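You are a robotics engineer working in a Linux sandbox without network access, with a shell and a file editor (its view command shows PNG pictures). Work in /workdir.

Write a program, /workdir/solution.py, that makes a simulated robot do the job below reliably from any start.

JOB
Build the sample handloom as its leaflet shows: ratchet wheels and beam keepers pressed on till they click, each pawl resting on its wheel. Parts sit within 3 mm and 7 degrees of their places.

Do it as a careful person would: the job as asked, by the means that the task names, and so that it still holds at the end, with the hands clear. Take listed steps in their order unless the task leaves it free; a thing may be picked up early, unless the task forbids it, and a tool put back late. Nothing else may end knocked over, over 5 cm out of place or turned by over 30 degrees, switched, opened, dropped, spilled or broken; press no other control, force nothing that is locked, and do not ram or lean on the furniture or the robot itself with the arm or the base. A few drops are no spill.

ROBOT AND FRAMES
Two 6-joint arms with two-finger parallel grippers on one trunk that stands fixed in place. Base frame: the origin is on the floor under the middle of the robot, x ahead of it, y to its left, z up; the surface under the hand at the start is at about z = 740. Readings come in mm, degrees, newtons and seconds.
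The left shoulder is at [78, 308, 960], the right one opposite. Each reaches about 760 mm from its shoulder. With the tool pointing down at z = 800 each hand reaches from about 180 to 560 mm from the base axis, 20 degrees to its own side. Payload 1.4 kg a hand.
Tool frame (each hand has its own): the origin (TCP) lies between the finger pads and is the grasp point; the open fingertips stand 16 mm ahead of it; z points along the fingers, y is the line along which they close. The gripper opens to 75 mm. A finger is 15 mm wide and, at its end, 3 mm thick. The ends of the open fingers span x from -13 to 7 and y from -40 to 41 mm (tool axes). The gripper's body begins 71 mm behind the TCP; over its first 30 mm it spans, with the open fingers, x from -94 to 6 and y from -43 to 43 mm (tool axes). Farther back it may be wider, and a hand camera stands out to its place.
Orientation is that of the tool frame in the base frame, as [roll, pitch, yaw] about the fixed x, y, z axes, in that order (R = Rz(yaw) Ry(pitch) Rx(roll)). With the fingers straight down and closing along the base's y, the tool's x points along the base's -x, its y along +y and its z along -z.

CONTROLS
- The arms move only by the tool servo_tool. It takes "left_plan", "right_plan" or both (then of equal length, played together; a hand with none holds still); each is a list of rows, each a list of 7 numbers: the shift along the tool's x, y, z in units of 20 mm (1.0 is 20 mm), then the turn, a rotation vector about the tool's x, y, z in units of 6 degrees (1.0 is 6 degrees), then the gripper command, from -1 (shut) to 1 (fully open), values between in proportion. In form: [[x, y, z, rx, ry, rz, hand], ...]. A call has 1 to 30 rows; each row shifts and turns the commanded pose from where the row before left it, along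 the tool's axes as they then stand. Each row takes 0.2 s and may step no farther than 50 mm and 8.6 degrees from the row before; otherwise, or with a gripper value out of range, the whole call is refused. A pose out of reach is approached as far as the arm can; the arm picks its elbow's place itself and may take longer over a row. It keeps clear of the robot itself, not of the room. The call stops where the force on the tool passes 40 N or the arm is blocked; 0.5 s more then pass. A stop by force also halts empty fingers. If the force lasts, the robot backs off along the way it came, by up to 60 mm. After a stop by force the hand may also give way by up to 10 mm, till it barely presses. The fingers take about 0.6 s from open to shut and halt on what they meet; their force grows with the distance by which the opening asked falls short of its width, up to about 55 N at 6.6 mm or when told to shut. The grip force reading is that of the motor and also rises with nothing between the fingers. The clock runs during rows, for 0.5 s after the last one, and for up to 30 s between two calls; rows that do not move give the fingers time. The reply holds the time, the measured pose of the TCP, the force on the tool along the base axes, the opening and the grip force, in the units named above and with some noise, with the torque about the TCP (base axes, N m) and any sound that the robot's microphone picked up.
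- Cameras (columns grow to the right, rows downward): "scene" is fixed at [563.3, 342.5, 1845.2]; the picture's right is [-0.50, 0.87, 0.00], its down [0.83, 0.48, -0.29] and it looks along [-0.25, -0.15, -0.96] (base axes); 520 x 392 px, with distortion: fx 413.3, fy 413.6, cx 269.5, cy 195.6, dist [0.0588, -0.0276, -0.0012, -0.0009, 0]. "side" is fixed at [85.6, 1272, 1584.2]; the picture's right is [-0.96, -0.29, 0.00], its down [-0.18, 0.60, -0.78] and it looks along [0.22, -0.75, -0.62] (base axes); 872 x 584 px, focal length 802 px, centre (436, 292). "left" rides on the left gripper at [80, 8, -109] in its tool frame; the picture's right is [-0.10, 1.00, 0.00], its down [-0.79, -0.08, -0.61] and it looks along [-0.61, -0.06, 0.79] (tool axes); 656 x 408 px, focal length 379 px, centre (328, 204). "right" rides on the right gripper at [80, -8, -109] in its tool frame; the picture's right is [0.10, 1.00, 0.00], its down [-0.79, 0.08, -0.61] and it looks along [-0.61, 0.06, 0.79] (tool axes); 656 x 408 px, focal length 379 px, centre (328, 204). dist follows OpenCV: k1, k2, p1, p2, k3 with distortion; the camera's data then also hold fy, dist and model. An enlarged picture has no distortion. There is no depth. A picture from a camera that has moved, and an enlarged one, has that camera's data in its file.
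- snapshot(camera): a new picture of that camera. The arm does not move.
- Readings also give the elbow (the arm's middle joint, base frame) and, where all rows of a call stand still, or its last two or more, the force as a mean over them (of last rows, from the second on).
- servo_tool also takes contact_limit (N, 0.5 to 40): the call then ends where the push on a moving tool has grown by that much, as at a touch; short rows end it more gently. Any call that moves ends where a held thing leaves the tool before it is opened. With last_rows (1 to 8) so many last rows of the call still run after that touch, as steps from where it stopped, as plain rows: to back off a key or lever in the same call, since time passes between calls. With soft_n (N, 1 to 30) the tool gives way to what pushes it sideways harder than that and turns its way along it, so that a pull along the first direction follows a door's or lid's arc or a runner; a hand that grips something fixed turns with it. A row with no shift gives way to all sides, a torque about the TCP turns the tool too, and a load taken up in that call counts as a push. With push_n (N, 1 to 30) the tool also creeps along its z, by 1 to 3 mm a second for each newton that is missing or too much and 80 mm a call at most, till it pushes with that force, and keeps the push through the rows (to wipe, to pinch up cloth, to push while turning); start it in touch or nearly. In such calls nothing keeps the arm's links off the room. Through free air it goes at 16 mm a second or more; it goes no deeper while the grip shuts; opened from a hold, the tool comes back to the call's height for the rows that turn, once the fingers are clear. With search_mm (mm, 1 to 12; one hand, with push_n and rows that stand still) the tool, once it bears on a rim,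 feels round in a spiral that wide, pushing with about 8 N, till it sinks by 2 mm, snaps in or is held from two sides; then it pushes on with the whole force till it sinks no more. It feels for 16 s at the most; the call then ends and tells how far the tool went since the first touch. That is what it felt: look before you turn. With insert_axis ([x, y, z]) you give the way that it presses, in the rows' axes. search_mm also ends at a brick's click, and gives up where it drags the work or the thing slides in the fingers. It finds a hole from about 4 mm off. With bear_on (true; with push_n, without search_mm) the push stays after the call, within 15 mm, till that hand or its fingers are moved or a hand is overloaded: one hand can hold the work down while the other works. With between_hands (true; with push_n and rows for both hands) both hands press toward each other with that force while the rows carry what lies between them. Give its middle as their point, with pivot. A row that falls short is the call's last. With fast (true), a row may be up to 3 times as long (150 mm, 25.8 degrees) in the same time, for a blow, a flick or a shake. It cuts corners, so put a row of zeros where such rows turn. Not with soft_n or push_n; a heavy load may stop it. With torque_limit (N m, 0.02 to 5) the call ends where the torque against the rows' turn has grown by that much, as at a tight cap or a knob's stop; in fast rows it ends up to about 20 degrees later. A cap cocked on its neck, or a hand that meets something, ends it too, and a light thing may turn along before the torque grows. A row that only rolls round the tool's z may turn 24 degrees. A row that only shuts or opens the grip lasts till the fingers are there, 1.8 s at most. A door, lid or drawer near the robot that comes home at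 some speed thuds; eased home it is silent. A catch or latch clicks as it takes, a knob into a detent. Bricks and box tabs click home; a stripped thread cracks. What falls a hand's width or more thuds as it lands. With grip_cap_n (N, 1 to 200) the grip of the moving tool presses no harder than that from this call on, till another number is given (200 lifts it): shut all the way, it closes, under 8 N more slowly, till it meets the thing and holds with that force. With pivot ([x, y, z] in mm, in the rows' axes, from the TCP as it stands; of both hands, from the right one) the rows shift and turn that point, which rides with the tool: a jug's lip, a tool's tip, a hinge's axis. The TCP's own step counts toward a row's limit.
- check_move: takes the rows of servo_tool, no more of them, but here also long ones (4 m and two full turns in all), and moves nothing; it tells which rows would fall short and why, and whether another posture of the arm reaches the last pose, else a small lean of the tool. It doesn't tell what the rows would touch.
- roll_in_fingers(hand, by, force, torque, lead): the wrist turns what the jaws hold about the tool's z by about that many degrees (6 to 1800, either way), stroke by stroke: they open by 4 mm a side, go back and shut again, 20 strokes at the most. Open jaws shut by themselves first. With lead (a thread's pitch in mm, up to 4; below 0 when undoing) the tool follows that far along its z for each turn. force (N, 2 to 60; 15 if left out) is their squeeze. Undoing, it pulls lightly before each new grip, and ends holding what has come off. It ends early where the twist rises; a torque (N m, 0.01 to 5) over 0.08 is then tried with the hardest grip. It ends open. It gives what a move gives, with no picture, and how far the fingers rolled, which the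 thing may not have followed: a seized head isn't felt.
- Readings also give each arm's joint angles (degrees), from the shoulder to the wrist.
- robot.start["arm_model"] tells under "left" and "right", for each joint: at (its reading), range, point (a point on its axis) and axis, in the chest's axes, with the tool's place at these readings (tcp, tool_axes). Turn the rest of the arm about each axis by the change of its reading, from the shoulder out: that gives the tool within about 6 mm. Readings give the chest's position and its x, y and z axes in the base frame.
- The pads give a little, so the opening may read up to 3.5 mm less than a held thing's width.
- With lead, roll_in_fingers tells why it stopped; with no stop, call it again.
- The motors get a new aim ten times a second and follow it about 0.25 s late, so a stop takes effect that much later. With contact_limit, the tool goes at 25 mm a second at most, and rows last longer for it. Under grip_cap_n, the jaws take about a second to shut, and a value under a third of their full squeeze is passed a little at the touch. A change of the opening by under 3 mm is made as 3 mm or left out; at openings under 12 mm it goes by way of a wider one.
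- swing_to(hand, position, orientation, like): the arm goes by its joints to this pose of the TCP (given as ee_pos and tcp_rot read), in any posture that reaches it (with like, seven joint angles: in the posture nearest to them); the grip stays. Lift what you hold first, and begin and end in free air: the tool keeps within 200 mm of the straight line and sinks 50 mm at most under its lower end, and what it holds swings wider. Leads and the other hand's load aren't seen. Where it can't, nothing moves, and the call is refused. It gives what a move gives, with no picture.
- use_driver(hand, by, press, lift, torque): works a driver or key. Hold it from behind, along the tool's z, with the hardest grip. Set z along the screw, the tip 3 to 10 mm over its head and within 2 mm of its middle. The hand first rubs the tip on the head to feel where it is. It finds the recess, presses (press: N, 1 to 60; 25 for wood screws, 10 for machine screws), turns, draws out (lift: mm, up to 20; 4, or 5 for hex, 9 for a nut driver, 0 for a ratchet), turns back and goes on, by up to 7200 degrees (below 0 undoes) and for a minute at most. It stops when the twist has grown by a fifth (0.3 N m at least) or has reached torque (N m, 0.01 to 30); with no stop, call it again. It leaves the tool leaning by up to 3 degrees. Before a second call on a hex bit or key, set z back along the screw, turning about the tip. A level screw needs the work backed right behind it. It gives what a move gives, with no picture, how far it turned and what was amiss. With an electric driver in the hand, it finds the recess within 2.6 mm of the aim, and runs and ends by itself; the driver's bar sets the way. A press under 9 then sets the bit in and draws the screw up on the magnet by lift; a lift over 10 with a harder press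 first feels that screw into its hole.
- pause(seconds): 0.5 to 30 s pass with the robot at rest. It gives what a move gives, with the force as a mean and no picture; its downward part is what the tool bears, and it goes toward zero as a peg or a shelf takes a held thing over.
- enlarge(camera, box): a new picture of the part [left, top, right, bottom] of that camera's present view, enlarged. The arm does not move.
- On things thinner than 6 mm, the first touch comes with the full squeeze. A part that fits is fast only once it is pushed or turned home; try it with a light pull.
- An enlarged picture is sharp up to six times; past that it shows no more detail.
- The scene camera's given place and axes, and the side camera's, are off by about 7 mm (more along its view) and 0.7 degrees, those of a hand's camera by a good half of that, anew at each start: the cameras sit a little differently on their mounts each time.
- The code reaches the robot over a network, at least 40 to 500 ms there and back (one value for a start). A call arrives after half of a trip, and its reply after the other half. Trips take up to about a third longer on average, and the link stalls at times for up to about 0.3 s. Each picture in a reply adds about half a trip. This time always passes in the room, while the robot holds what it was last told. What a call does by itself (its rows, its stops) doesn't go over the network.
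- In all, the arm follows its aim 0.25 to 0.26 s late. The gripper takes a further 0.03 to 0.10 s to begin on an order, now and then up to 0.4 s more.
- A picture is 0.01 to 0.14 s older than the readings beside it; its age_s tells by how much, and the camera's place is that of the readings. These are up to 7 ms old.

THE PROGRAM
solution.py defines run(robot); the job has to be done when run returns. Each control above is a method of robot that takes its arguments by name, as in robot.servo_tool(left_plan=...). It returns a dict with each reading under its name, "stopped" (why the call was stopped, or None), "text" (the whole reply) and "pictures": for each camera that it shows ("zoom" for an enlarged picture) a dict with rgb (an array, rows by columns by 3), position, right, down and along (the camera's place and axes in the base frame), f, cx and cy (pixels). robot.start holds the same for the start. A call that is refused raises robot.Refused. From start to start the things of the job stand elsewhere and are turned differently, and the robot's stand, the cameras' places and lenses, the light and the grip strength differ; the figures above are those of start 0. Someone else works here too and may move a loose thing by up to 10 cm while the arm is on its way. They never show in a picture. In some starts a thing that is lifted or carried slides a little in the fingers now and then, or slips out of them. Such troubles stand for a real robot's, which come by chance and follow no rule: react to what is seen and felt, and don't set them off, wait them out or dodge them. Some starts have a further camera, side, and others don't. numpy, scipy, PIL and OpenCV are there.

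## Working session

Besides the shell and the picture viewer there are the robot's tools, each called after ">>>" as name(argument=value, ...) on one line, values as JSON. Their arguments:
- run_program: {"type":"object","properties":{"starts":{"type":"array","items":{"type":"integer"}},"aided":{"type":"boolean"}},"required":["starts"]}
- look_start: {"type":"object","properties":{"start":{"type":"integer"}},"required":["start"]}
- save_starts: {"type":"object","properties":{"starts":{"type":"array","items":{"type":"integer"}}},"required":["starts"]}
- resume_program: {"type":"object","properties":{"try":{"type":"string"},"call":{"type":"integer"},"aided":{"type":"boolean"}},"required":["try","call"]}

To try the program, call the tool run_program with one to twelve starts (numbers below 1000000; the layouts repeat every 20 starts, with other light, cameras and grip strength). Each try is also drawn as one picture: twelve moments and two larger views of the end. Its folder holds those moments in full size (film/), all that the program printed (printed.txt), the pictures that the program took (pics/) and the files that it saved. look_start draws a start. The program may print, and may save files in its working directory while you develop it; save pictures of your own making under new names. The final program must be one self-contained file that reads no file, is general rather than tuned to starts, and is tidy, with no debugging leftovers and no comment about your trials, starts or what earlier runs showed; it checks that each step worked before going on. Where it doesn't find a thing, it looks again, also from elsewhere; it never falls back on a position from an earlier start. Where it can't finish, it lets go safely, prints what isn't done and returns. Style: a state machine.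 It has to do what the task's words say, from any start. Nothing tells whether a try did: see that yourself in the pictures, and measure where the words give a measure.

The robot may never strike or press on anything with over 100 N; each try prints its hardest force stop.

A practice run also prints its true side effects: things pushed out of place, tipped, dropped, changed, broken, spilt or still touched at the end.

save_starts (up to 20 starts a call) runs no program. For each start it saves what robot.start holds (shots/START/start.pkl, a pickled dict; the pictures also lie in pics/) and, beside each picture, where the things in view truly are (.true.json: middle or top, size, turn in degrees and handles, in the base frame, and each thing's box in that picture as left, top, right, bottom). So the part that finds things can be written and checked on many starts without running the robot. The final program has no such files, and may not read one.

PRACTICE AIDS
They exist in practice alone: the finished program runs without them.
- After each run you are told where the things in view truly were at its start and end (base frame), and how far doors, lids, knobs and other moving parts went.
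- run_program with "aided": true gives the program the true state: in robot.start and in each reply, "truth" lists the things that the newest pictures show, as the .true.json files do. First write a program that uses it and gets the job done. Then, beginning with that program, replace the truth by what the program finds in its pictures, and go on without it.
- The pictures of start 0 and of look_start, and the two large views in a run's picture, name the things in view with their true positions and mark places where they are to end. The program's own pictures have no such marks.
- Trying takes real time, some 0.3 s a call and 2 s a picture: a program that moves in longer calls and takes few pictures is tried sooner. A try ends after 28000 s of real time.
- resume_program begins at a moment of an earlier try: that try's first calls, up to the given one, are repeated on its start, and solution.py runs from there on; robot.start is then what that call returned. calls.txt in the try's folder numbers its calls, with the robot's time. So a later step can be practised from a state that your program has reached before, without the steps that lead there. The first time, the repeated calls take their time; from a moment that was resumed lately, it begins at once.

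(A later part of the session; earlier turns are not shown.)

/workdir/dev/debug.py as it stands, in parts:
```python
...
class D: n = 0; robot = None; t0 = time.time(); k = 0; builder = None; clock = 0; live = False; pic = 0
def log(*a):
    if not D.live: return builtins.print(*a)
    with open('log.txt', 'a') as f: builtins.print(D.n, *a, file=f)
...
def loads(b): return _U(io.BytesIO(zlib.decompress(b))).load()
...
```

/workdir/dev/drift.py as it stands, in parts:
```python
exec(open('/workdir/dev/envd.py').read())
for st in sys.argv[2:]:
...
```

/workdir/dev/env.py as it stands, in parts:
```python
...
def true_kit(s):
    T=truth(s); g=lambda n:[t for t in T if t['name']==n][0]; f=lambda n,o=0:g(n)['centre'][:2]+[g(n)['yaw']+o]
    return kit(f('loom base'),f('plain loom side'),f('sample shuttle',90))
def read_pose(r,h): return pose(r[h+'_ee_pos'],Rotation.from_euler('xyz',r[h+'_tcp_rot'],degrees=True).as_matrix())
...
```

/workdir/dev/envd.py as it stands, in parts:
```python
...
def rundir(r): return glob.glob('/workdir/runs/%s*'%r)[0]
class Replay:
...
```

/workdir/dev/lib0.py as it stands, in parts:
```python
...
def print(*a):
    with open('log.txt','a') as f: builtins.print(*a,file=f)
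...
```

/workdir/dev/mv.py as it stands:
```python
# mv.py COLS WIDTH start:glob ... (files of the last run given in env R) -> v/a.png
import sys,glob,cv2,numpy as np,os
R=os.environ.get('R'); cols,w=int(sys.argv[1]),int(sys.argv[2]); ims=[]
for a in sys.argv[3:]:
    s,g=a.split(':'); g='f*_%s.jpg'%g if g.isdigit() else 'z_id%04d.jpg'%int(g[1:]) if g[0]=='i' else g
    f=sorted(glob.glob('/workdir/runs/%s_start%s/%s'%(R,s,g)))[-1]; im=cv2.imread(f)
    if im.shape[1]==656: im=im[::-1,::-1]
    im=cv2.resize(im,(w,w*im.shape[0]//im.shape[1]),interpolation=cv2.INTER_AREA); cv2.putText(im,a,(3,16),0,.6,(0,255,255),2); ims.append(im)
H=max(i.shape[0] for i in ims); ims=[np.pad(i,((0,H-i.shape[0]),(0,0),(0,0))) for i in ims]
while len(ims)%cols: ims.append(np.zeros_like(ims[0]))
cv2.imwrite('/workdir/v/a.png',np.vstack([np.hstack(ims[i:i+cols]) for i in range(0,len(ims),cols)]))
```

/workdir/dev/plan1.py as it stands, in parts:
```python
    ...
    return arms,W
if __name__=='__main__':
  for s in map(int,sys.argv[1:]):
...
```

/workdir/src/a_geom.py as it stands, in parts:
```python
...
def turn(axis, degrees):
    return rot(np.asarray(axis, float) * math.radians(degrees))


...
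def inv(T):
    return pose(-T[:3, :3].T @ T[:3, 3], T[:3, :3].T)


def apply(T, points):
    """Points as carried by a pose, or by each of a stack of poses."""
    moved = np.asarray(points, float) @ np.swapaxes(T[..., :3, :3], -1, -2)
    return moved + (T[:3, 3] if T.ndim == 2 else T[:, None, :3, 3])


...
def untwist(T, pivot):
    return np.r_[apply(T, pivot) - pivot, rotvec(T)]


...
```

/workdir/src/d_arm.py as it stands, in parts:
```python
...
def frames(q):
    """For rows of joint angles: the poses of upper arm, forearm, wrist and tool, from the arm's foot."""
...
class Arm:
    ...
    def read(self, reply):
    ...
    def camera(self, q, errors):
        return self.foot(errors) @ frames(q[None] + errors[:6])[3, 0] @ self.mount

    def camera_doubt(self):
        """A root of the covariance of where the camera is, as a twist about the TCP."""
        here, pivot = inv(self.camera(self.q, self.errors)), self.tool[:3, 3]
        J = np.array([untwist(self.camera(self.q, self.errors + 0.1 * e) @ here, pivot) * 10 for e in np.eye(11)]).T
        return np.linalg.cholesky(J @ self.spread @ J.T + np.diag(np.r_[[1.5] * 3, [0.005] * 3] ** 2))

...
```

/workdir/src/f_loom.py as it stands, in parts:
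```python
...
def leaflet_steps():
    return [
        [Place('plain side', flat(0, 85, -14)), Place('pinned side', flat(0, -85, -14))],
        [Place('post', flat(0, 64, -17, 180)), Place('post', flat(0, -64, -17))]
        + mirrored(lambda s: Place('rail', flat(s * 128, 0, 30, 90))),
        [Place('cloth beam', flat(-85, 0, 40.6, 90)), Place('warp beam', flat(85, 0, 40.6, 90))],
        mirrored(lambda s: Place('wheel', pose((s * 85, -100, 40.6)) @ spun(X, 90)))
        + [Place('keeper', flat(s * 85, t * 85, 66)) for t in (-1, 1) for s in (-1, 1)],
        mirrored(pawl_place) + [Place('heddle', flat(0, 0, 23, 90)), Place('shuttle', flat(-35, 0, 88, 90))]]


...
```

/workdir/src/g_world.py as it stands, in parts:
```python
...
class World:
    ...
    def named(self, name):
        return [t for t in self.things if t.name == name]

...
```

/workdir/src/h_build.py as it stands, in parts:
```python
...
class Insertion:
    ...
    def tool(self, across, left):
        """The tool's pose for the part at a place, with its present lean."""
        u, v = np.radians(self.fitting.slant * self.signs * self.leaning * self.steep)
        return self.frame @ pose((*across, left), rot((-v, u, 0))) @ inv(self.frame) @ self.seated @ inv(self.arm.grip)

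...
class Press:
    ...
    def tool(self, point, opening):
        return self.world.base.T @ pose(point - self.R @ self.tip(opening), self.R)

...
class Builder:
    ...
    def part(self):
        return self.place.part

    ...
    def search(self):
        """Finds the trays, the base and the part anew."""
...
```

```bash
cd /workdir && awk '$1>=444 && $1<=483' runs/046_start27/log.txt | sed -E 's/ +/ /g; s/F \[.*//; s/\| (base|frame tray|fittings tray|plain|pinned|post)[^|]*//g' | cut -c1-110 | awk 'NR<=14 || NR%3==0'; ls runs/046_start27/f*_4[456]?.jpg | xargs -n1 basename | tr '\n' ' '; R=046 python3 dev/mv.py 3 520 $(ls runs/046_start27/f*_4[456]?.jpg | sed -E 's/.*_([0-9]+).jpg/27:\1/' | tail -6)
```

```text
444 fit 79 sc 157 cam [-7. 2.4 3.6] 1.0 | rail 0.96/158 [ 2.4 -0.1 0.2] 0.4 | rail 0.84/107 0.4s
448 fit 80 sc 164 cam [-0.9 1. 3.2] 0.4 | rail 0.99/160 [1.8 1.1 0.3] 0.6 | rail 0.91/79 0.2s
450 fit 81 sc 164 cam [-0.5 0.7 0.6] 0.2 | rail 0.93/161 [ 1.1 -0. -0.1] 0.4 | rail 0.94/72 0.2s
450 == grasp rail clock 732 real 722
460 == weigh rail clock 746 real 730
461 fit 82 sc 142 cam [ 0.7 0.2 -0.5] 0.1 | rail 0.89/61 | rail 0.95/133 [ 1.6 1.4 -8.5] 0.7 0.3s
461 == plan rail clock 746 real 731
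461 PLAN rail 0.0 [('left', 'place')]
461 == carry rail clock 746 real 731
463 fit 83 sc 121 cam [ 6.1 4.9 -0. ] 0.3 | rail 0.81/121 [ 7. 5.6 -2.3] 0.4 0.4s
464 == insert rail clock 760 real 742
469 fit 84 sc 405 cam [-3.5 0.3 3.1] 0.7 | rail 0.41/450 [-7. 2.2 0.8] 7.7 1.0s
469 measure shift [ 0.6 0. -0.1] at [ 3.4 -2.6 49.5] tilt [ -7.4 -11.8 -1.1] 
470 hover [-1 -1] at [ 4.2 0. 46.6] tilt [ -0.1 -12.3 -0.2] 
471 L at [ 3.4 0.2 42.9] tilt [ 0.1 -12.4 -0.1] 
474 L at [ 3.4 -0.4 37.5] tilt [ 0.4 -12.5 -0.2] 
477 B4 at [ 0.1 -5.1 30.6] tilt [ -0.3 -11.7 0. ] 
480 B4 at [ -1.5 -10.9 27.4] tilt [ -0.6 -12.1 0.2] 
482 ATTEMPT rail False
f0078_440.jpg f0079_444.jpg f0080_448.jpg f0081_450.jpg f0082_461.jpg f0083_463.jpg f0084_467.jpg f0084_468.jpg f0084_469.jpg 
```

View /workdir/v/a.png

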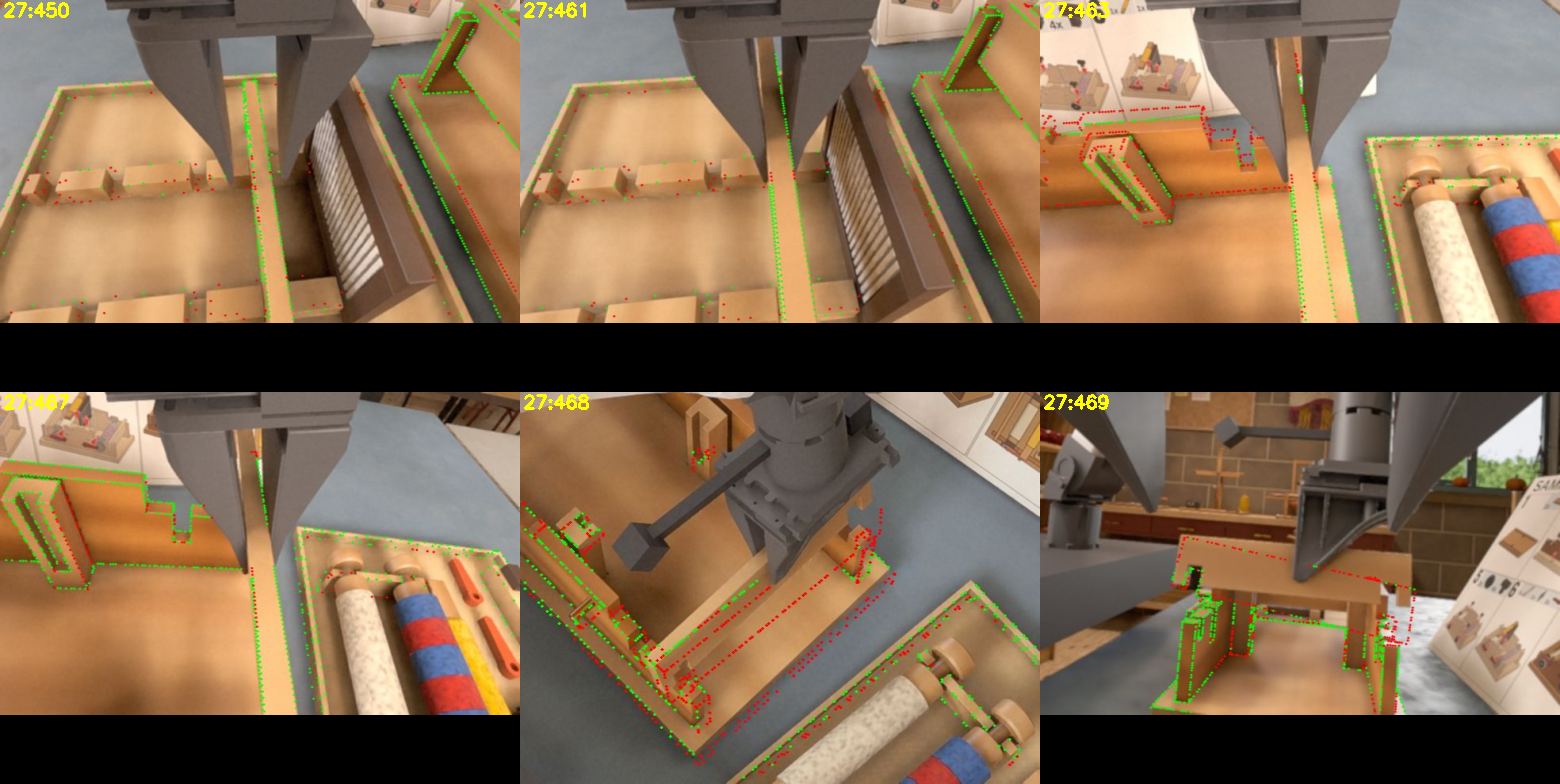

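```bash
cd /workdir && python3 - <<'E'
import json,glob
j=json.load(open('shots/7/pics/000_scene.true.json')) if glob.glob('shots/7/pics/000_scene.true.json') else print(glob.glob('shots/7/*/*')[:8])
print(str(j)[:500])
E
cat > dev/sv.py <<'E'
exec(open('/workdir/dev/envd.py').read())
def truth(st):
    j=json.load(open(glob.glob('/workdir/shots/%d/pics/*scene.true.json'%(st%20))[0])); return j if isinstance(j,list) else j['things']
def errs(w,st):
    tr=truth(st); P=[];Q=[]
    for name,key in (('base','loom base'),('plain side','plain loom'),('heddle','heddle'),('cloth beam','cloth beam'),('shuttle','shuttle')):
        t=w.named(name)[0]; c=[x for x in tr if key in x['name'] and 'post' not in x['name']][0]
        P.append(apply(t.T,t.shape.middle)[:2]); Q.append(np.array(c['centre'][:2]))
    P,Q=np.array(P),np.array(Q); p,q=P-P.mean(0),Q-Q.mean(0); a=math.atan2((q[:,0]*p[:,1]-q[:,1]*p[:,0]).sum(),(p*q).sum())
    r=p-q@turn(Z,math.degrees(a))[:2,:2].T
    return 'off %s yaw %.1f scale %.4f res %s'%((P-Q).mean(0),math.degrees(a),np.linalg.norm(p)/np.linalg.norm(q),' '.join('%.0f,%.0f'%tuple(x) for x in r))
if __name__=='__main__':
  for d in sorted(glob.glob('/workdir/runs/04[356]_*')):
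    run=d.split('/')[-1]; D.robot=Replay(run); w=loads(open(glob.glob(d+'/state*_lay_out.pk')[0],'rb').read())[0].world
    l=[x for x in open(d+'/log.txt') if 'trunk' in x][0]
    print(run[2:].replace('start',''),errs(w,int(run.split('start')[1])),'|',' '.join(re.findall(r'(\d\.\d\d)/',l)),[len(a.sightings) for a in w.arms],w.overhead[:3,3].round())
E
sed -i '1a import re' dev/sv.py; python3 dev/sv.py 2>&1 | sed -E 's/ +/ /g'
```

```text
{'time_s': 0.0, 'things': [{'name': 'loom base', 'centre': [372.0, 260.0, 751.0], 'size': [320.0, 210.0, 22.0], 'yaw': -90.0, 'tilt': 0, 'foot_top_z': [740.0, 762.0], 'box': [184, 133, 322, 256]}, {'name': 'pinned loom side', 'centre': [330.0, 644.0, 801.0], 'size': [290.0, 32.0, 105.0], 'yaw': 3.0, 'tilt': 0, 'foot_top_z': [749.0, 854.0], 'box': [92, 229, 162, 331]}, {'name': 'cross rail', 'centre': [332.0, 596.0, 771.0], 'size': [206.0, 10.0, 44.0], 'yaw': 3.0, 'tilt': 0, 'foot_top_z': [749.0,
3_0 off [-8.7 9.2] yaw 0.0 scale 0.9962 res 0,-1 -0,-1 1,-1 -1,2 0,2 | 0.84 0.86 0.85 0.98 0.55 [6, 4] [ 554. 342. 1865.]
3_10 off [-6.2 6.6] yaw -0.1 scale 1.0017 res 0,-0 -0,1 0,1 -2,-1 1,-0 | 0.81 0.99 0.84 0.94 0.86 [6, 4] [ 303. 329. 1877.]
3_13 off [-3.4 7.9] yaw -0.1 scale 0.9956 res 0,-2 -0,-1 -0,-1 -1,2 1,2 | 0.82 0.86 0.82 0.85 0.82 [5, 4] [ 50. -69. 1884.]
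3_15 off [-4.5 6.3] yaw -0.1 scale 1.0042 res 1,0 -0,1 0,1 -1,-2 1,-1 | 0.86 0.95 0.83 0.93 0.73 [6, 3] [ 104. 368. 1821.]
3_3 off [-5.4 7.8] yaw 0.0 scale 0.9940 res 0,-2 -0,-1 1,-2 -1,3 1,2 | 0.85 0.94 0.75 0.93 0.92 [6, 5] [ 357. 547. 2226.]
3_4 off [-6.2 8.8] yaw -0.1 scale 0.9953 res -0,-2 0,-1 0,-1 -1,2 1,2 | 0.88 0.99 0.92 0.91 0.72 [6, 4] [ 450. 128. 1867.]
5_11 off [-31.5 6.2] yaw -0.6 scale 1.0002 res -94,-3 19,0 22,1 25,1 28,1 | 0.83 0.90 0.85 1.00 0.80 [5, 4] [ 608. 354. 1867.]
5_13 off [-3.4 7.9] yaw -0.1 scale 0.9956 res 0,-2 -0,-1 -0,-1 -1,2 1,2 | 0.82 0.86 0.82 0.86 0.82 [5, 4] [ 50. -69. 1884.]
5_15 off [-4.5 6.3] yaw -0.1 scale 1.0042 res 1,0 -0,1 0,1 -1,-2 1,-1 | 0.86 0.95 0.83 0.93 0.73 [6, 3] [ 104. 368. 1821.]
5_16 off [10.6 8.3] yaw -0.1 scale 0.9938 res 0,-2 0,-2 -0,-2 -1,2 1,2 | 0.84 0.93 0.94 0.85 0.60 [5, 4] [ 545. -16. 1978.]
5_18 off [-3.7 -3.4] yaw -0.1 scale 0.9959 res 0,-1 -0,-1 0,-1 -1,2 1,2 | 0.83 0.89 0.79 0.94 0.87 [5, 3] [ 128. 601. 1816.]
5_3 off [-5.4 7.8] yaw 0.0 scale 0.9940 res 0,-2 -0,-1 1,-2 -1,3 1,2 | 0.85 0.94 0.75 0.93 0.92 [6, 5] [ 358. 547. 2226.]
5_7 off [-4.6 5.8] yaw -0.1 scale 1.0023 res 1,0 -0,1 0,1 -1,-0 1,-1 | 0.82 0.88 0.76 0.91 0.71 [6, 3] [ -15. 456. 2141.]
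5_8 off [10.1 5. ] yaw -0.2 scale 1.0031 res 1,1 -0,1 -0,1 -1,-1 1,-1 | 0.82 0.87 0.80 0.93 0.52 [5, 4] [ -61. 457. 2121.]
6_24 off [-5.2 6.6] yaw -0.1 scale 1.0014 res 0,-0 0,1 0,0 -1,-0 1,-0 | 0.83 0.96 0.80 0.97 0.78 [6, 4] [ 304. 253. 1862.]
6_25 off [-6.8 8.5] yaw -0.0 scale 1.0056 res 1,-2 0,2 -0,2 -1,-1 1,-2 | 0.83 0.92 0.85 0.88 0.85 [5, 3] [ 524. 332. 1839.]
6_27 off [-4.2 6.3] yaw -0.0 scale 1.0038 res 0,0 -0,1 -0,1 -1,-1 1,-2 | 0.78 0.80 0.82 0.88 0.81 [5, 3] [ 90. -115. 1923.]
6_28 off [10.5 7.3] yaw -0.1 scale 0.9964 res 1,-1 -0,-1 -0,-1 -1,2 1,2 | 0.79 0.89 0.69 0.90 0.70 [6, 4] [ -56. 828. 1979.]
6_30 off [-5.9 6.2] yaw -0.1 scale 1.0017 res 0,-0 -0,1 0,1 -2,-1 1,-0 | 0.82 0.99 0.79 0.94 0.82 [6, 4] [ 305. 321. 1856.]
6_33 off [-5.8 9.5] yaw -0.2 scale 0.9943 res 0,-2 -0,-1 -0,-1 -1,2 1,3 | 0.89 1.00 0.79 0.88 0.71 [5, 4] [ 348. 170. 2219.]
```

```bash
cd /workdir && cat > dev/loc.py <<'E'
exec(open('/workdir/dev/envd.py').read())
for st in sys.argv[2:]:
    run='%s_start%s'%(sys.argv[1],st); D.robot=Replay(run); out=[]
    for f in sorted(glob.glob(rundir(run)+'/state*_grasp.pk')+glob.glob(rundir(run)+'/state*_release.pk')):
        b=loads(open(f,'rb').read())[0]; a=b.legs[0].arm; p=a.tool[:3,3]; d=untwist(a.local,p); B=a.camera_doubt()
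        out.append('%s%s%s %.0f/%.0f'%(b.part.name[:2],'G' if 'grasp' in f else 'R',a.name[0],np.linalg.norm(d[:3]),np.linalg.norm(np.linalg.solve(B,d))))
    print(st,' '.join(out))
E
python3 dev/loc.py 046 24 25 27 28 30 33
```

```text
24 plGl 1/1 plRl 4/2 piGl 2/1 piRl 6/3 poGl 2/2 poRl 3/2 poGl 2/1 poGl 2/2 poRl 6/3 raGl 3/2 raRl 3/2 raGl 3/2 raRl 4/3 clGl 4/2 clRl 3/1 waGl 10/5 waRl 5/4 whGr 4/2 whGl 4/2
25 plGl 1/1 plRl 1/2 piGl 1/1 piRl 3/3 poGl 3/2 poRl 2/1 poGl 1/1 poGl 1/1 poRl 3/2 raGl 1/1 raRl 2/1 raGl 3/2 raRl 2/1 clGl 3/1 clRl 2/1 waGl 5/3 waRl 3/2 whGr 5/3 whGl 5/2 whRl 3/2 whGr 4/2 whGl 6/3 whRl 3/3 keGl 5/3 keRl 4/3
27 plGl 8/3 plRl 8/5 piGl 9/4 piRl 17/8 poGl 11/4 poRl 13/6 poGl 9/5 poGl 6/2 poRl 10/6 raGl 10/5 raRl 9/5 raGl 12/6 raRl 7/3
28 plGl 5/3 plGr 4/2 plRr 4/2 piGl 3/3 piGr 10/3 piGl 8/4 piRl 2/2 poGl 1/1 poRl 3/2 poGl 1/1 poRl 2/1 raGl 3/3 raRl 4/3 raGl 5/4 raRl 5/3 clGl 3/2 clRl 4/3 waGl 3/2 waRl 6/3 whGr 5/2 whGl 6/3
30 plGl 1/1 plRl 6/5 piGl 1/1 piRl 6/4 poGl 0/1 poRl 4/3 poGl 3/2 poGl 4/3 poRl 5/3 raGl 2/2 raRl 4/3 raGl 1/1 raRl 6/5 clGl 7/4 clRl 3/3 waGl 10/5 waRl 5/4 whGr 5/2 whGl 6/3 whRl 3/2 whGr 1/1 whGl 5/3 whRl 5/4 keGl 4/2 keRl 4/2
33 plGl 4/3 plRl 3/4 piGl 3/2 piRl 3/4 poGl 1/1 poRl 1/2 poGl 1/1 poGl 1/2 poRl 4/3 raGl 3/3 raRl 3/3 raGl 3/2 raRl 4/3 clGl 4/2 clRl 0/2 waGl 5/3 waRl 3/3 whGr 1/1 whGl 6/3 whRl 2/2 whGr 3/1 whGl 5/3 whRl 3/5 keGr 1/1 keGl 5/3 keRl 2/2 keGr 1/1 keRr 7/4 keGr 3/2 keGl 4/2 keRl 1/1 keGr 2/2 keRr 5/3 paGr 3/2 paGl 4/2 paRl 1/2 paGr 4/2 paGl 4/2 paRl 3/5 heGl 1/1 heRl 2/2 shGr 5/3 shGl 5/3 shRl 1/1
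```

```bash
cd /workdir && awk '$1>=8 && $1<=36' runs/046_start27/log.txt | grep fit | sed -E 's/ +/ /g; s/\[[^]]*\] [0-9.]+ \|/|/2g; s/ (tray|side|beam|arm)//g' | cut -c1-140; cat > dev/t.py <<'E'
exec(open('/workdir/dev/envd.py').read())
for run in ('046_start27','045_start7','046_start30'):
  D.robot=Replay(run); w=loads(open(glob.glob(rundir(run)+'/state*_lay_out.pk')[0],'rb').read())[0].world
  for a in w.arms:
    print(run,a.errors,'mount',untwist(a.mount@inv(inv(a.nominal@frames(np.zeros((1,6)))[3,0])@a.nominal@frames(np.zeros((1,6)))[3,0]@a.mount),np.zeros(3))[:0],a.mount[:3,3],[round(float(np.linalg.norm(wt@untwist(T@inv(a.camera(q,a.errors)),p))),1) for q,T,p,wt in a.sightings])
E
python3 dev/t.py; R=046 python3 dev/mv.py 3 520 27:10 27:12 27:14 27:16 27:18 27:32
```

```text
8 fit 17 sc 774 cam [4.3 2.5 9.9] 0.8 | fittings 0.78/715 | base 0.80/919 | frame 0.82/781 | leaflet 0.88/197 | trunk 0.81/179 1.7s
10 fit 18 sc 17 cam [ 7. 1.6 -0.1] 0.3 | left 0.08/62 | left 0.95/61 [ 0. -0. 0.] 0.0 0.1s
10 fit 19 sc 157 cam [-12.2 3. 9. ] 2.3 | fittings 0.65/40 | base 0.89/151 | frame 0.78/145 | plain 0.91/150 | pinned 0.91/150 0.6s
12 fit 20 sc 35 cam [4. 2.4 4.6] 0.5 | left 0.09/130 | left 0.94/126 [ 0. -0. 0.] 0.0 0.1s
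12 fit 21 sc 109 cam [11.6 -6. 3. ] 0.8 | base 1.00/15 | frame 0.82/147 | plain 0.86/148 | pinned 0.85/150 0.3s
14 fit 22 sc 55 cam [6.9 1.6 0.3] 0.4 | left 0.06/189 | left 0.96/183 [ 0. -0. 0.] 0.0 0.1s
14 fit 23 sc 123 cam [-9.7 6.3 -1.7] 0.3 | fittings 0.31/121 | base 0.67/153 | frame 0.48/148 | cloth 0.52/65 | warp 0.43/76 | plain 0.47/15
16 fit 24 sc 78 cam [6.8 1.8 0.5] 0.4 | left 0.10/252 | left 0.96/244 [ 0. -0. 0.] 0.0 0.1s
16 fit 25 sc 183 cam [ 3.3 1.1 -3.5] 0.9 | fittings 0.56/152 | base 0.90/164 | frame 0.87/147 | cloth 0.83/148 | warp 0.71/147 0.7s
18 fit 26 sc 97 cam [6.6 1.9 0.4] 0.5 | left 0.10/310 | left 0.95/305 [ 0. -0. 0.] 0.0 0.2s
18 fit 27 sc 133 cam [ 1.5 -6.5 -2.4] 0.9 | base 0.88/146 | frame 0.88/150 | plain 0.81/105 | pinned 0.72/157 0.3s
20 fit 28 sc 118 cam [6.6 1.8 0.4] 0.5 | left 0.10/372 | left 0.95/366 [ 0. -0. 0.] 0.0 0.3s
20 fit 29 sc 178 cam [-14.6 1. -5.8] 0.7 | fittings 0.70/151 | base 0.87/150 | frame 0.74/148 | cloth 0.87/78 | warp 0.67/63 | plain 0.89/84
23 fit 30 sc 34 cam [ 0.2 -3. 1.1] 0.3 | right 0.97/58 | right 0.84/57 [ 0. 0. -0.] 0.0 0.1s
23 fit 31 sc 183 cam [-22.8 14.5 -6.4] 5.0 | fittings 0.83/154 | base 0.86/146 | frame 0.90/134 | cloth 0.75/110 | warp 0.83/42 | plain 0.89
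25 fit 32 sc 66 cam [ 0.3 -3.1 0.9] 0.3 | right 0.93/116 | right 0.90/114 [ 0. 0. -0.] 0.0 0.1s
25 fit 33 sc 223 cam [-1.9 -3.3 1.1] 0.8 | fittings 0.76/149 | base 0.90/147 | frame 0.87/110 | cloth 0.83/156 | warp 0.82/150 | plain 0.66/
27 fit 34 sc 104 cam [ 0.3 -3. 1. ] 0.3 | right 0.94/174 | right 0.92/171 [ 0. 0. -0.] 0.0 0.3s
27 fit 35 sc 195 cam [ 0.6 -1.7 -1.2] 0.2 | fittings 0.76/148 | base 0.77/159 | frame 0.83/150 | cloth 0.75/151 | warp 0.81/149 1.4s
31 fit 36 sc 47 cam [-3.5 1.5 -5.1] 0.3 | plain 0.64/157 | frame 0.30/161 [ 0.5 -1.1 0. ] 0.1 0.3s
34 fit 37 sc 52 cam [ 0.3 1.1 -2. ] 0.1 | plain 0.64/159 | frame 0.36/163 [-0.4 -0.9 0. ] 0.0 0.1s
046_start27 [-2.   1.4 -2.7  3.2  0.2 -0.2 -7.6  6.2 -2.6  0.2 -0.8] mount [] [  83.9    9.8 -103.6] [2.7, 7.0, 5.1, 6.4, 11.0]
046_start27 [ -0.3  -0.2   0.1  -3.9   1.3  -2.9 -22.4   0.9  -1.3  -0.4  -0.4] mount [] [  80.8  -10.4 -108.4] [1.4, 0.8, 0.8]
045_start7 [-0.1  0.4 -0.   1.6  0.1 -1.6  1.8  3.6 -1.8  0.  -0.6] mount [] [  79.3    7.3 -114.9] [0.9, 1.1, 1.4, 2.3, 1.3, 0.9]
045_start7 [ -0.1  -0.1  -0.1  -4.    1.2  -3.1 -23.4  -0.7  -0.3  -0.8  -0.2] mount [] [  77.   -11.2 -106.6] [0.8, 1.1, 0.7]
046_start30 [-0.4  0.1  0.6  2.9 -0.5  1.8  7.3  8.8 -0.8 -0.6 -0.5] mount [] [  76.8   10.1 -107.8] [2.4, 1.8, 1.5, 2.8, 1.6, 0.9]
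046_start30 [ -0.7  -0.1   0.1  -0.4   0.8  -0.7 -10.4   5.3  -1.7  -0.4  -0.2] mount [] [  79.4   -4.  -113. ] [0.9, 1.4, 0.7, 0.9]Traceback (most recent call last):
  File "/workdir/dev/mv.py", line 6, in <module>
    f=sorted(glob.glob('/workdir/runs/%s_start%s/%s'%(R,s,g)))[-1]; im=cv2.imread(f)
      ~~~~~~~~~~~~~~~~~~~~~~~~~~~~~~~~~~~~~~~~~~~~~~~~~~~~~~~~^^^^
IndexError: list index out of range
```

View /workdir/v/a.png

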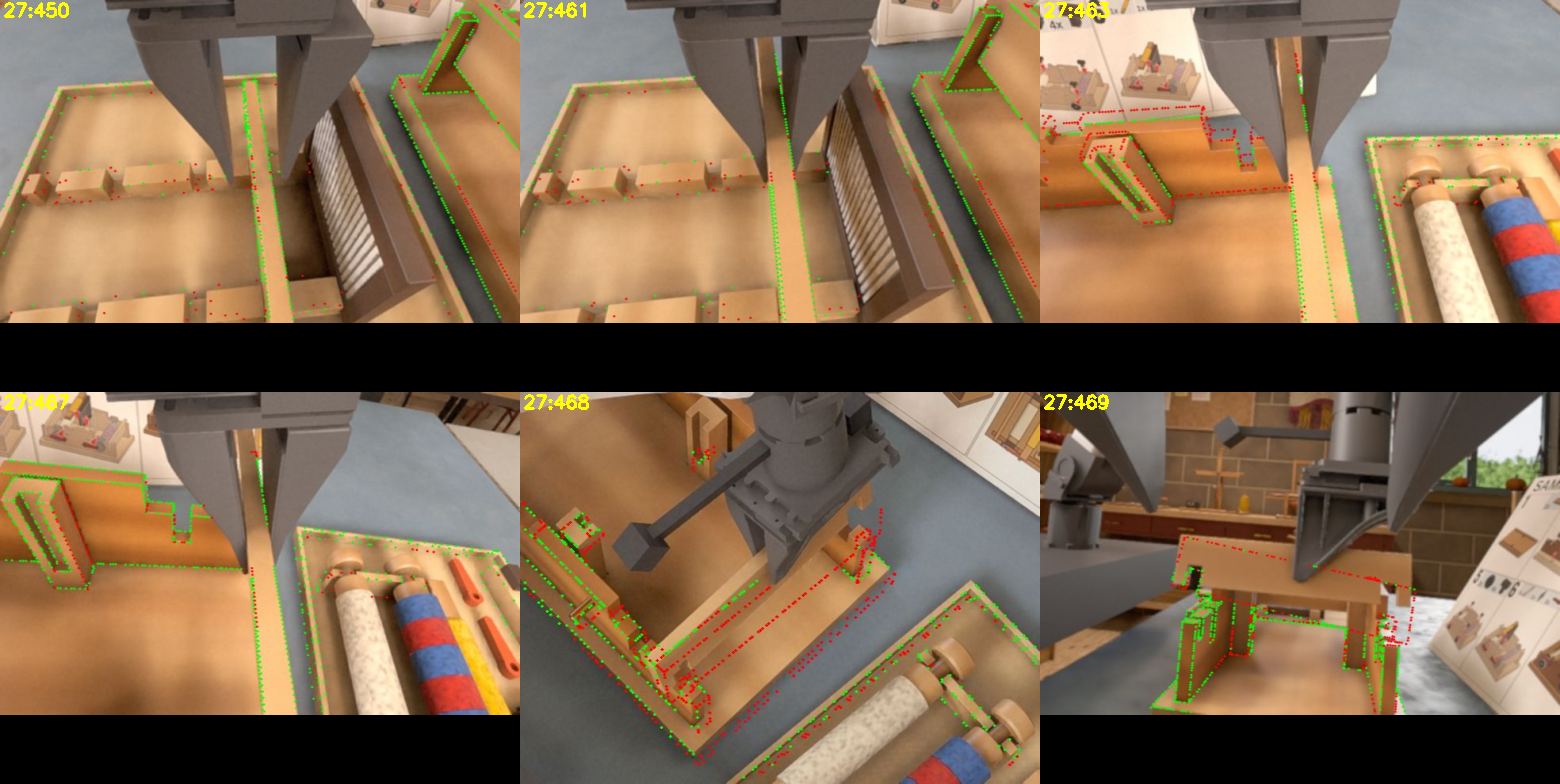

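```bash
cd /workdir && R=046 python3 dev/mv.py 2 656 27:f0028_*.jpg 27:f0034_*.jpg; cat > dev/t.py <<'E'
exec(open('/workdir/dev/envd.py').read())
import re
for d in sorted(glob.glob('/workdir/runs/04[3456]_*')):
    L=[l for l in open(d+'/log.txt') if ' arm ' in l and 'fit' in l]
    print(d[-10:].replace('start',''),end=' ')
    for side in ('left','right'):
        l=[x for x in L if side+' arm' in x][-1]; print(re.sub(' +',' ',re.search(r'cam (\[.*?\] \S+)',l).group(1)),'/'.join(re.findall(r'(\d\.\d\d)/',l)),end=' ')
    print()
E
python3 dev/t.py | sort -k2 -u | head -24
```

```text
44_18 [ 1. 3.8 -0.5] 0.7 0.96/0.95 [ 1. -1.4 -6.1] 0.1 0.95/0.92 
45_18 [ 1.1 3.8 -0.5] 0.6 0.96/0.96 [ 1. -1.3 -6.1] 0.1 0.95/0.92 
043_4 [ 1.2 1.3 -5. ] 0.2 0.95/0.97 [ 1.4 0.5 -0.4] 0.3 0.96/0.97 
45_11 [ 1.6 1.9 -5.4] 0.3 0.94/0.97 [ 2.3 0.1 -0.4] 0.1 0.95/0.96 
44_11 [ 1.6 2. -5.4] 0.3 0.95/0.95 [ 2.3 0.2 -0.5] 0.1 0.95/0.96 
43_13 [ 5.3 -1.4 -2.7] 0.2 0.91/0.93 [-0.8 -2.2 0. ] 0.4 0.97/0.96 
45_13 [ 5.4 -1.4 -2.7] 0.1 0.92/0.91 [-0.8 -2.3 0. ] 0.3 0.96/0.96 
44_13 [ 5.4 -1.4 -2.7] 0.2 0.90/0.91 [-0.9 -2.2 0. ] 0.4 0.96/0.96 
045_7 [-0. 0.3 -5.7] 0.1 0.96/0.96 [-2.9 -2.7 2.8] 0.2 0.95/0.91 
044_7 [-0.1 0.4 -5.7] 0.1 0.96/0.96 [-3. -2.7 2.8] 0.2 0.95/0.94 
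45_16 [-1.5 -2.1 1.1] 0.2 0.96/0.96 [-6.4 -3.7 3.4] 0.2 0.95/0.95 
44_16 [-1.5 -2.2 1.1] 0.2 0.95/0.96 [-6.4 -3.7 3.4] 0.2 0.96/0.95 
044_5 [-1.6 -1.4 -3.8] 0.3 0.94/0.94 [-1.9 2.5 4.7] 0.5 0.94/0.95 
045_3 [-2.1 1.4 2.1] 0.2 0.95/0.96 [ 3.7 -4.6 -6.8] 0.2 0.97/0.94 
44_15 [-2.1 6. 0.5] 0.3 0.93/0.94 [-1.3 -0.4 0.9] 0.1 0.95/0.96 
044_3 [-2.2 1.4 2.1] 0.2 0.96/0.97 [ 3.7 -4.4 -6.7] 0.2 0.98/0.94 
043_3 [-2.2 1.4 2.1] 0.3 0.96/0.97 [ 3.7 -4.5 -6.7] 0.2 0.97/0.95 
45_15 [-2.2 6. 0.5] 0.3 0.94/0.92 [-1.3 -0.3 0.9] 0.1 0.97/0.96 
43_15 [-2.3 5.9 0.5] 0.4 0.94/0.92 [-1.3 -0.3 0.9] 0.1 0.97/0.96 
46_28 [-2.9 -1.9 -4.4] 0.2 0.96/0.97 [-4.7 -4.1 8.2] 0.5 0.95/0.93 
044_1 [-3.4 -2.2 0.8] 0.4 0.95/0.98 [ 4.3 -1. -7.3] 0.1 0.97/0.96 
043_0 [-3.5 1.1 -1.2] 0.2 0.95/0.96 [ 4.2 -0.9 -2. ] 0.4 0.96/0.96 
044_8 [-4. -0.1 4.6] 0.2 0.95/0.95 [-3.6 -0.1 3.5] 0.1 0.96/0.96 
045_8 [-4.1 -0.2 4.6] 0.2 0.95/0.95 [-3.6 -0.2 3.4] 0.1 0.97/0.94 
```

View /workdir/v/a.png

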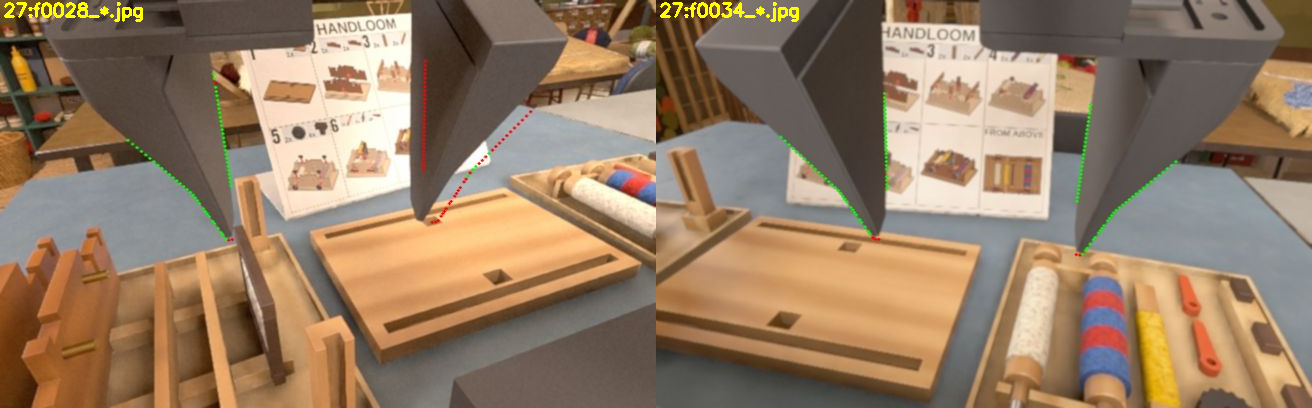

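```bash
cd /workdir && awk '$1>=572 && $1<=1030' runs/046_start24/log.txt | sed -E 's/ +/ /g; s/tilt \[[^]]*\]//; s/\| (base|frame tray|fittings tray|plain|pinned|post|rail|cloth|warp)[^|]*//g; s/\[ /[/g' > /tmp/l; awk '$1<=660' /tmp/l | grep -v "==" | cut -c1-75 | awk '{printf "%s;",$0}' | cut -c1-3600; echo; echo; awk '$1>660 && $1<930 && NR%14==0' /tmp/l | cut -c1-60 | tr '\n' ';'
```

```text
572 fit 92 sc 11 cam [-0. -0. 0.] 0.0 | wheel 0.79/42 [1.2 0. 0.8] 1.6 0.1s;572 PLAN wheel 1.3 [('left', 'place')];575 fit 93 sc 189 cam [1.9 -0.9 -0.2] 0.3 | wheel 0.72/43 [2.6 -0.9 -0.5] 0;582 fit 94 sc 365 cam [3.2 2.7 -0.1] 0.4 | wheel 0.91/86 [4.5 4.8 2.2] 4.6 ;582 measure shift [2.7 0.3 -0. ] at [-3.8 5.5 28.2]  F [0.7 -0.3 -0.2] ;583 hover [-1 -1] at [-0.3 2.4 27.8]  F [0.2 0.5 1.7] ;584 L at [-1.1 3.8 24.6]  F [-0.3 -0.1 2.4] ;585 L at [-0.7 4.1 22.2]  F [-0.6 -0.4 1. ] ;586 L at [-0.1 3.2 21.9]  F [0.4 1. 5.2] ;587 L at [1.1 2.7 21.7]  F [-0.6 0.7 2.7] ;588 L at [1. 3.2 21.5]  F [-0.3 -0.5 2.2] ;589 B4 at [0.5 3.4 18.4]  F [0.6 0.3 3.2] ;590 L at [1.1 3.7 20.8]  F [0.6 -0.5 0. ] ;591 B4 at [1.5 3.5 18. ]  F [-1.7 -4.4 2.3] ;592 L at [1. 4.1 20.8]  F [1.3 -0.6 1. ] ;593 B4 at [0.4 5. 18.1]  F [0.4 -0.3 4. ] ;594 L at [1.3 4.6 20.8]  F [0.4 0.5 2.1] ;595 B4 at [1.8 5.4 18.1]  F [-2.2 -2.5 -2.8] ;596 L at [0.7 5.2 20.6]  F [0.7 1.6 2.1] ;597 B4 at [0.5 5.2 18.2]  F [0.2 -1.7 2.5] ;598 B4 at [0.5 6.7 17.9]  F [0.7 -1. 5.2] ;599 B4 at [0.4 7.8 17.8]  F [-0.4 -0.3 3.9] ;602 fit 95 sc 410 cam [-1.1 -1.3 -0.2] 0.8 | wheel 0.87/82 [-2.4 -0.9 0.6] ;602 measure shift [4.4 0.4 0. ] at [1.6 8.4 14.8]  F [-0.4 -0.3 3.9] ;602 ATTEMPT wheel False;603 B0 at [0.9 8.6 17.4]  F [-0.2 1.4 -0. ] ;604 L at [0.9 8.1 26.5]  F [0.4 -0.6 -1.5] ;608 fit 96 sc 400 cam [1.6 0.4 -0.2] 0.5 | wheel 0.87/95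 [2.9 1.4 0.6] 3.2 ;608 measure shift [3.3 0.2 0. ] at [-1.7 2.9 26.2]  F [-0.3 -0.6 -0.8] ;610 hover [-1 -1] at [0.7 3.6 26.6]  F [1.1 0.4 -0.1] ;611 L at [0.8 4.3 29.6]  F [2. -0.3 2.7] ;612 L at [0.7 4.8 28.1]  F [0.9 1.4 2.9] ;613 B4 at [1.6 4.9 19.4]  F [-0.8 0.8 -0.4] ;614 L at [0.8 4.8 21.4]  F [0.2 0.2 2.8] ;615 L at [0.5 4.8 21.1]  F [0.6 0.4 2.4] ;616 B4 at [0. 5.4 18.5]  F [1.4 -0.5 2.2] ;617 L at [0.7 5.2 21. ]  F [-0.5 0.6 2.5] ;618 B4 at [0.2 4.9 18.4]  F [0.5 -0.9 1.2] ;619 L at [0.3 5.5 20.8]  F [1.7 0.5 2. ] ;620 B4 at [-0.3 5.8 18.2]  F [-1.5 -1.1 -0.8] ;621 L at [0. 5.7 20.7]  F [0.5 0.5 2.2] ;622 B4 at [-0.1 5.6 18.6]  F [0.6 -1.1 2.3] ;623 B4 at [-0. 6.2 18.5]  F [-0.1 -0.5 4.8] ;624 B4 at [-0. 6.6 18.4]  F [0.8 -0.5 4. ] ;627 fit 97 sc 434 cam [-0.8 0.4 0.1] 0.7 | wheel 0.90/79 [-2.7 -0.7 -0.8] 0;627 measure shift [4.2 0.4 0. ] at [0.8 5.7 14.9]  F [0.8 -0.5 4. ] ;628 B4[-0. -2.2] at [0.1 4.6 14.8]  F [1.5 1.2 2.2] ;629 B4[-0. -4.3] at [0. 3.9 15.1]  F [-0.8 1.9 1.7] ;630 B4[-0. -6.5] at [-0.5 3.2 15.1]  F [0.9 3.9 3.9] ;631 B5[-0. -0.8] at [0. 4.5 14.5]  F [1.2 -0.9 4. ] ;632 B5[-0. -0.8] at [-0.1 5.1 14.3]  F [0.4 -0.7 -0.9] ;633 B3 at [0.2 5.5 15. ]  F [2.4 0.2 6.9] ;634 B4 at [0.6 5.6 14.8]  F [0.1 0.2 4.7] ;635 B5 at [0.3 6.1 14. ]  F [-0.6 0.2 3.3] ;636 B6 at [1.1 7.5 13.3]  F [0.9 -0.1 7. ] ;637 B7 at [0.2 8.8 12.4]  F [0.2 -1. 7.9] ;638 B7 at [-0.1 10.1 12.6]  F [0.9 -0.7 8.2] ;641 fit 98 sc 511 cam [-0.9 -1. -0.1] 0.4 | wheel 0.80/59 [-1.1 0.1 -0.3] 0;641 measure shift [5.6 0.7 0. ] at [0.2 9.8 15.5]  F [0.9 -0.7 8.2] ;641 ATTEMPT wheel False;642 B0 at [-0. 9.9 20.7]  F [0.2 0.3 0.2] ;643 L at [-0.3 9.6 27.8]  F [-0.4 -0.3 -1.2] ;650 fit 99 sc 420 cam [2.7 1.9 0.3] 0.7 | wheel 0.88/82 [3.8 1.1 0.6] 0.7 0;650 measure shift [1.9 0.3 -0. ] at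 [-1. 4.6 21.2]  F [-0.1 2.8 -1.8] ;654 hover [-1 -1] at [0.4 2.8 25.6]  F [0.5 2.6 -0.3] ;655 L at [1.7 3.2 33.2]  F [2.6 3.4 3.5] ;656 B4 at [1.5 2.2 23. ]  F [-0.9 1.9 -3.5] ;657 L at [2.1 3. 25.8]  F [-0.1 2.7 0.6] ;658 B4 at [2.3 1.9 20.7]  F [-0.4 1.5 0.6] ;659 L at [2.5 2.4 23.4]  F [0.8 2. 1.2] ;660 L at [2. 2.7 23.7]  F [1.2 1.3 1.2] ;


670 L at [2.1 2.1 22.9]  F [0.9 2.8 0. ] ;684 B4 at [4.2 1.6 20.1]  F [-0.7 1.4 -2.6] ;698 B4 at [3.4 1.2 20.2]  F [-0.8 0.2 -4.6] ;712 B4 at [3.8 1.1 20.3]  F [0.3 2.1 0.7] ;726 L at [2.5 1.7 23.6]  F [2.7 1.5 2.1] ;740 B4 at [3. 1.5 20. ]  F [-0.1 1.6 0.6] ;754 L at [3.1 1.3 23.9]  F [1.7 1.9 0.7] ;768 B4 at [4.3 -0.1 20.3]  F [-0.2 1.8 -2.3] ;782 B4 at [5.8 -1. 20.5]  F [-0.3 2.9 1.1] ;796 B4 at [6. -0.8 20.5]  F [-1.5 0.8 -1.2] ;810 L at [3.7 0.2 26.7]  F [1.7 1. -1.6] ;824 B4 at [2.4 0.3 20.6]  F [1.4 0.8 0.8] ;838 B4 at [3.5 0.1 20.4]  F [-1. 1.4 2.7] ;852 L at [2.2 0.8 25. ]  F [1.6 -0.2 2.4] ;866 B4 at [3. -0.5 20.7]  F [0.4 0.8 1.8] ;880 L at [4.1 -0.3 23.3]  F [-0.2 2.2 -0.8] ;894 B4 at [3.2 0. 20.1]  F [-1.8 -0.5 -3.3] ;910 fit 100 sc 459 cam [-1.3 -0.3 0.4] 0.3 | wheel 0.93/75 [;924 measure shift [4.4 0.2 0. ] at [3. -2.4 15.7]  F [-0.3 1;
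```

```bash
cd /workdir && ls runs/046_start24/f*_{5[789],6[0-9]}?.jpg 2>/dev/null | sed -E 's/.*_([0-9]+).jpg/\1/' | tr '\n' ' '; R=046 python3 dev/mv.py 3 520 $(ls runs/046_start24/f*_{58,59,60}?.jpg | sed -E 's/.*_([0-9]+).jpg/24:\1/' | tail -9 | head -9)
```

```text
572 575 580 581 582 600 601 602 606 607 608 625 626 627 639 640 641 648 649 650 ls: cannot access 'runs/046_start24/f*_59?.jpg': No such file or directory
```

```bash
cd /workdir && R=046 python3 dev/mv.py 3 520 24:580 24:581 24:582 24:625 24:626 24:627 24:639 24:640 24:641
```

```text
(no output)
```

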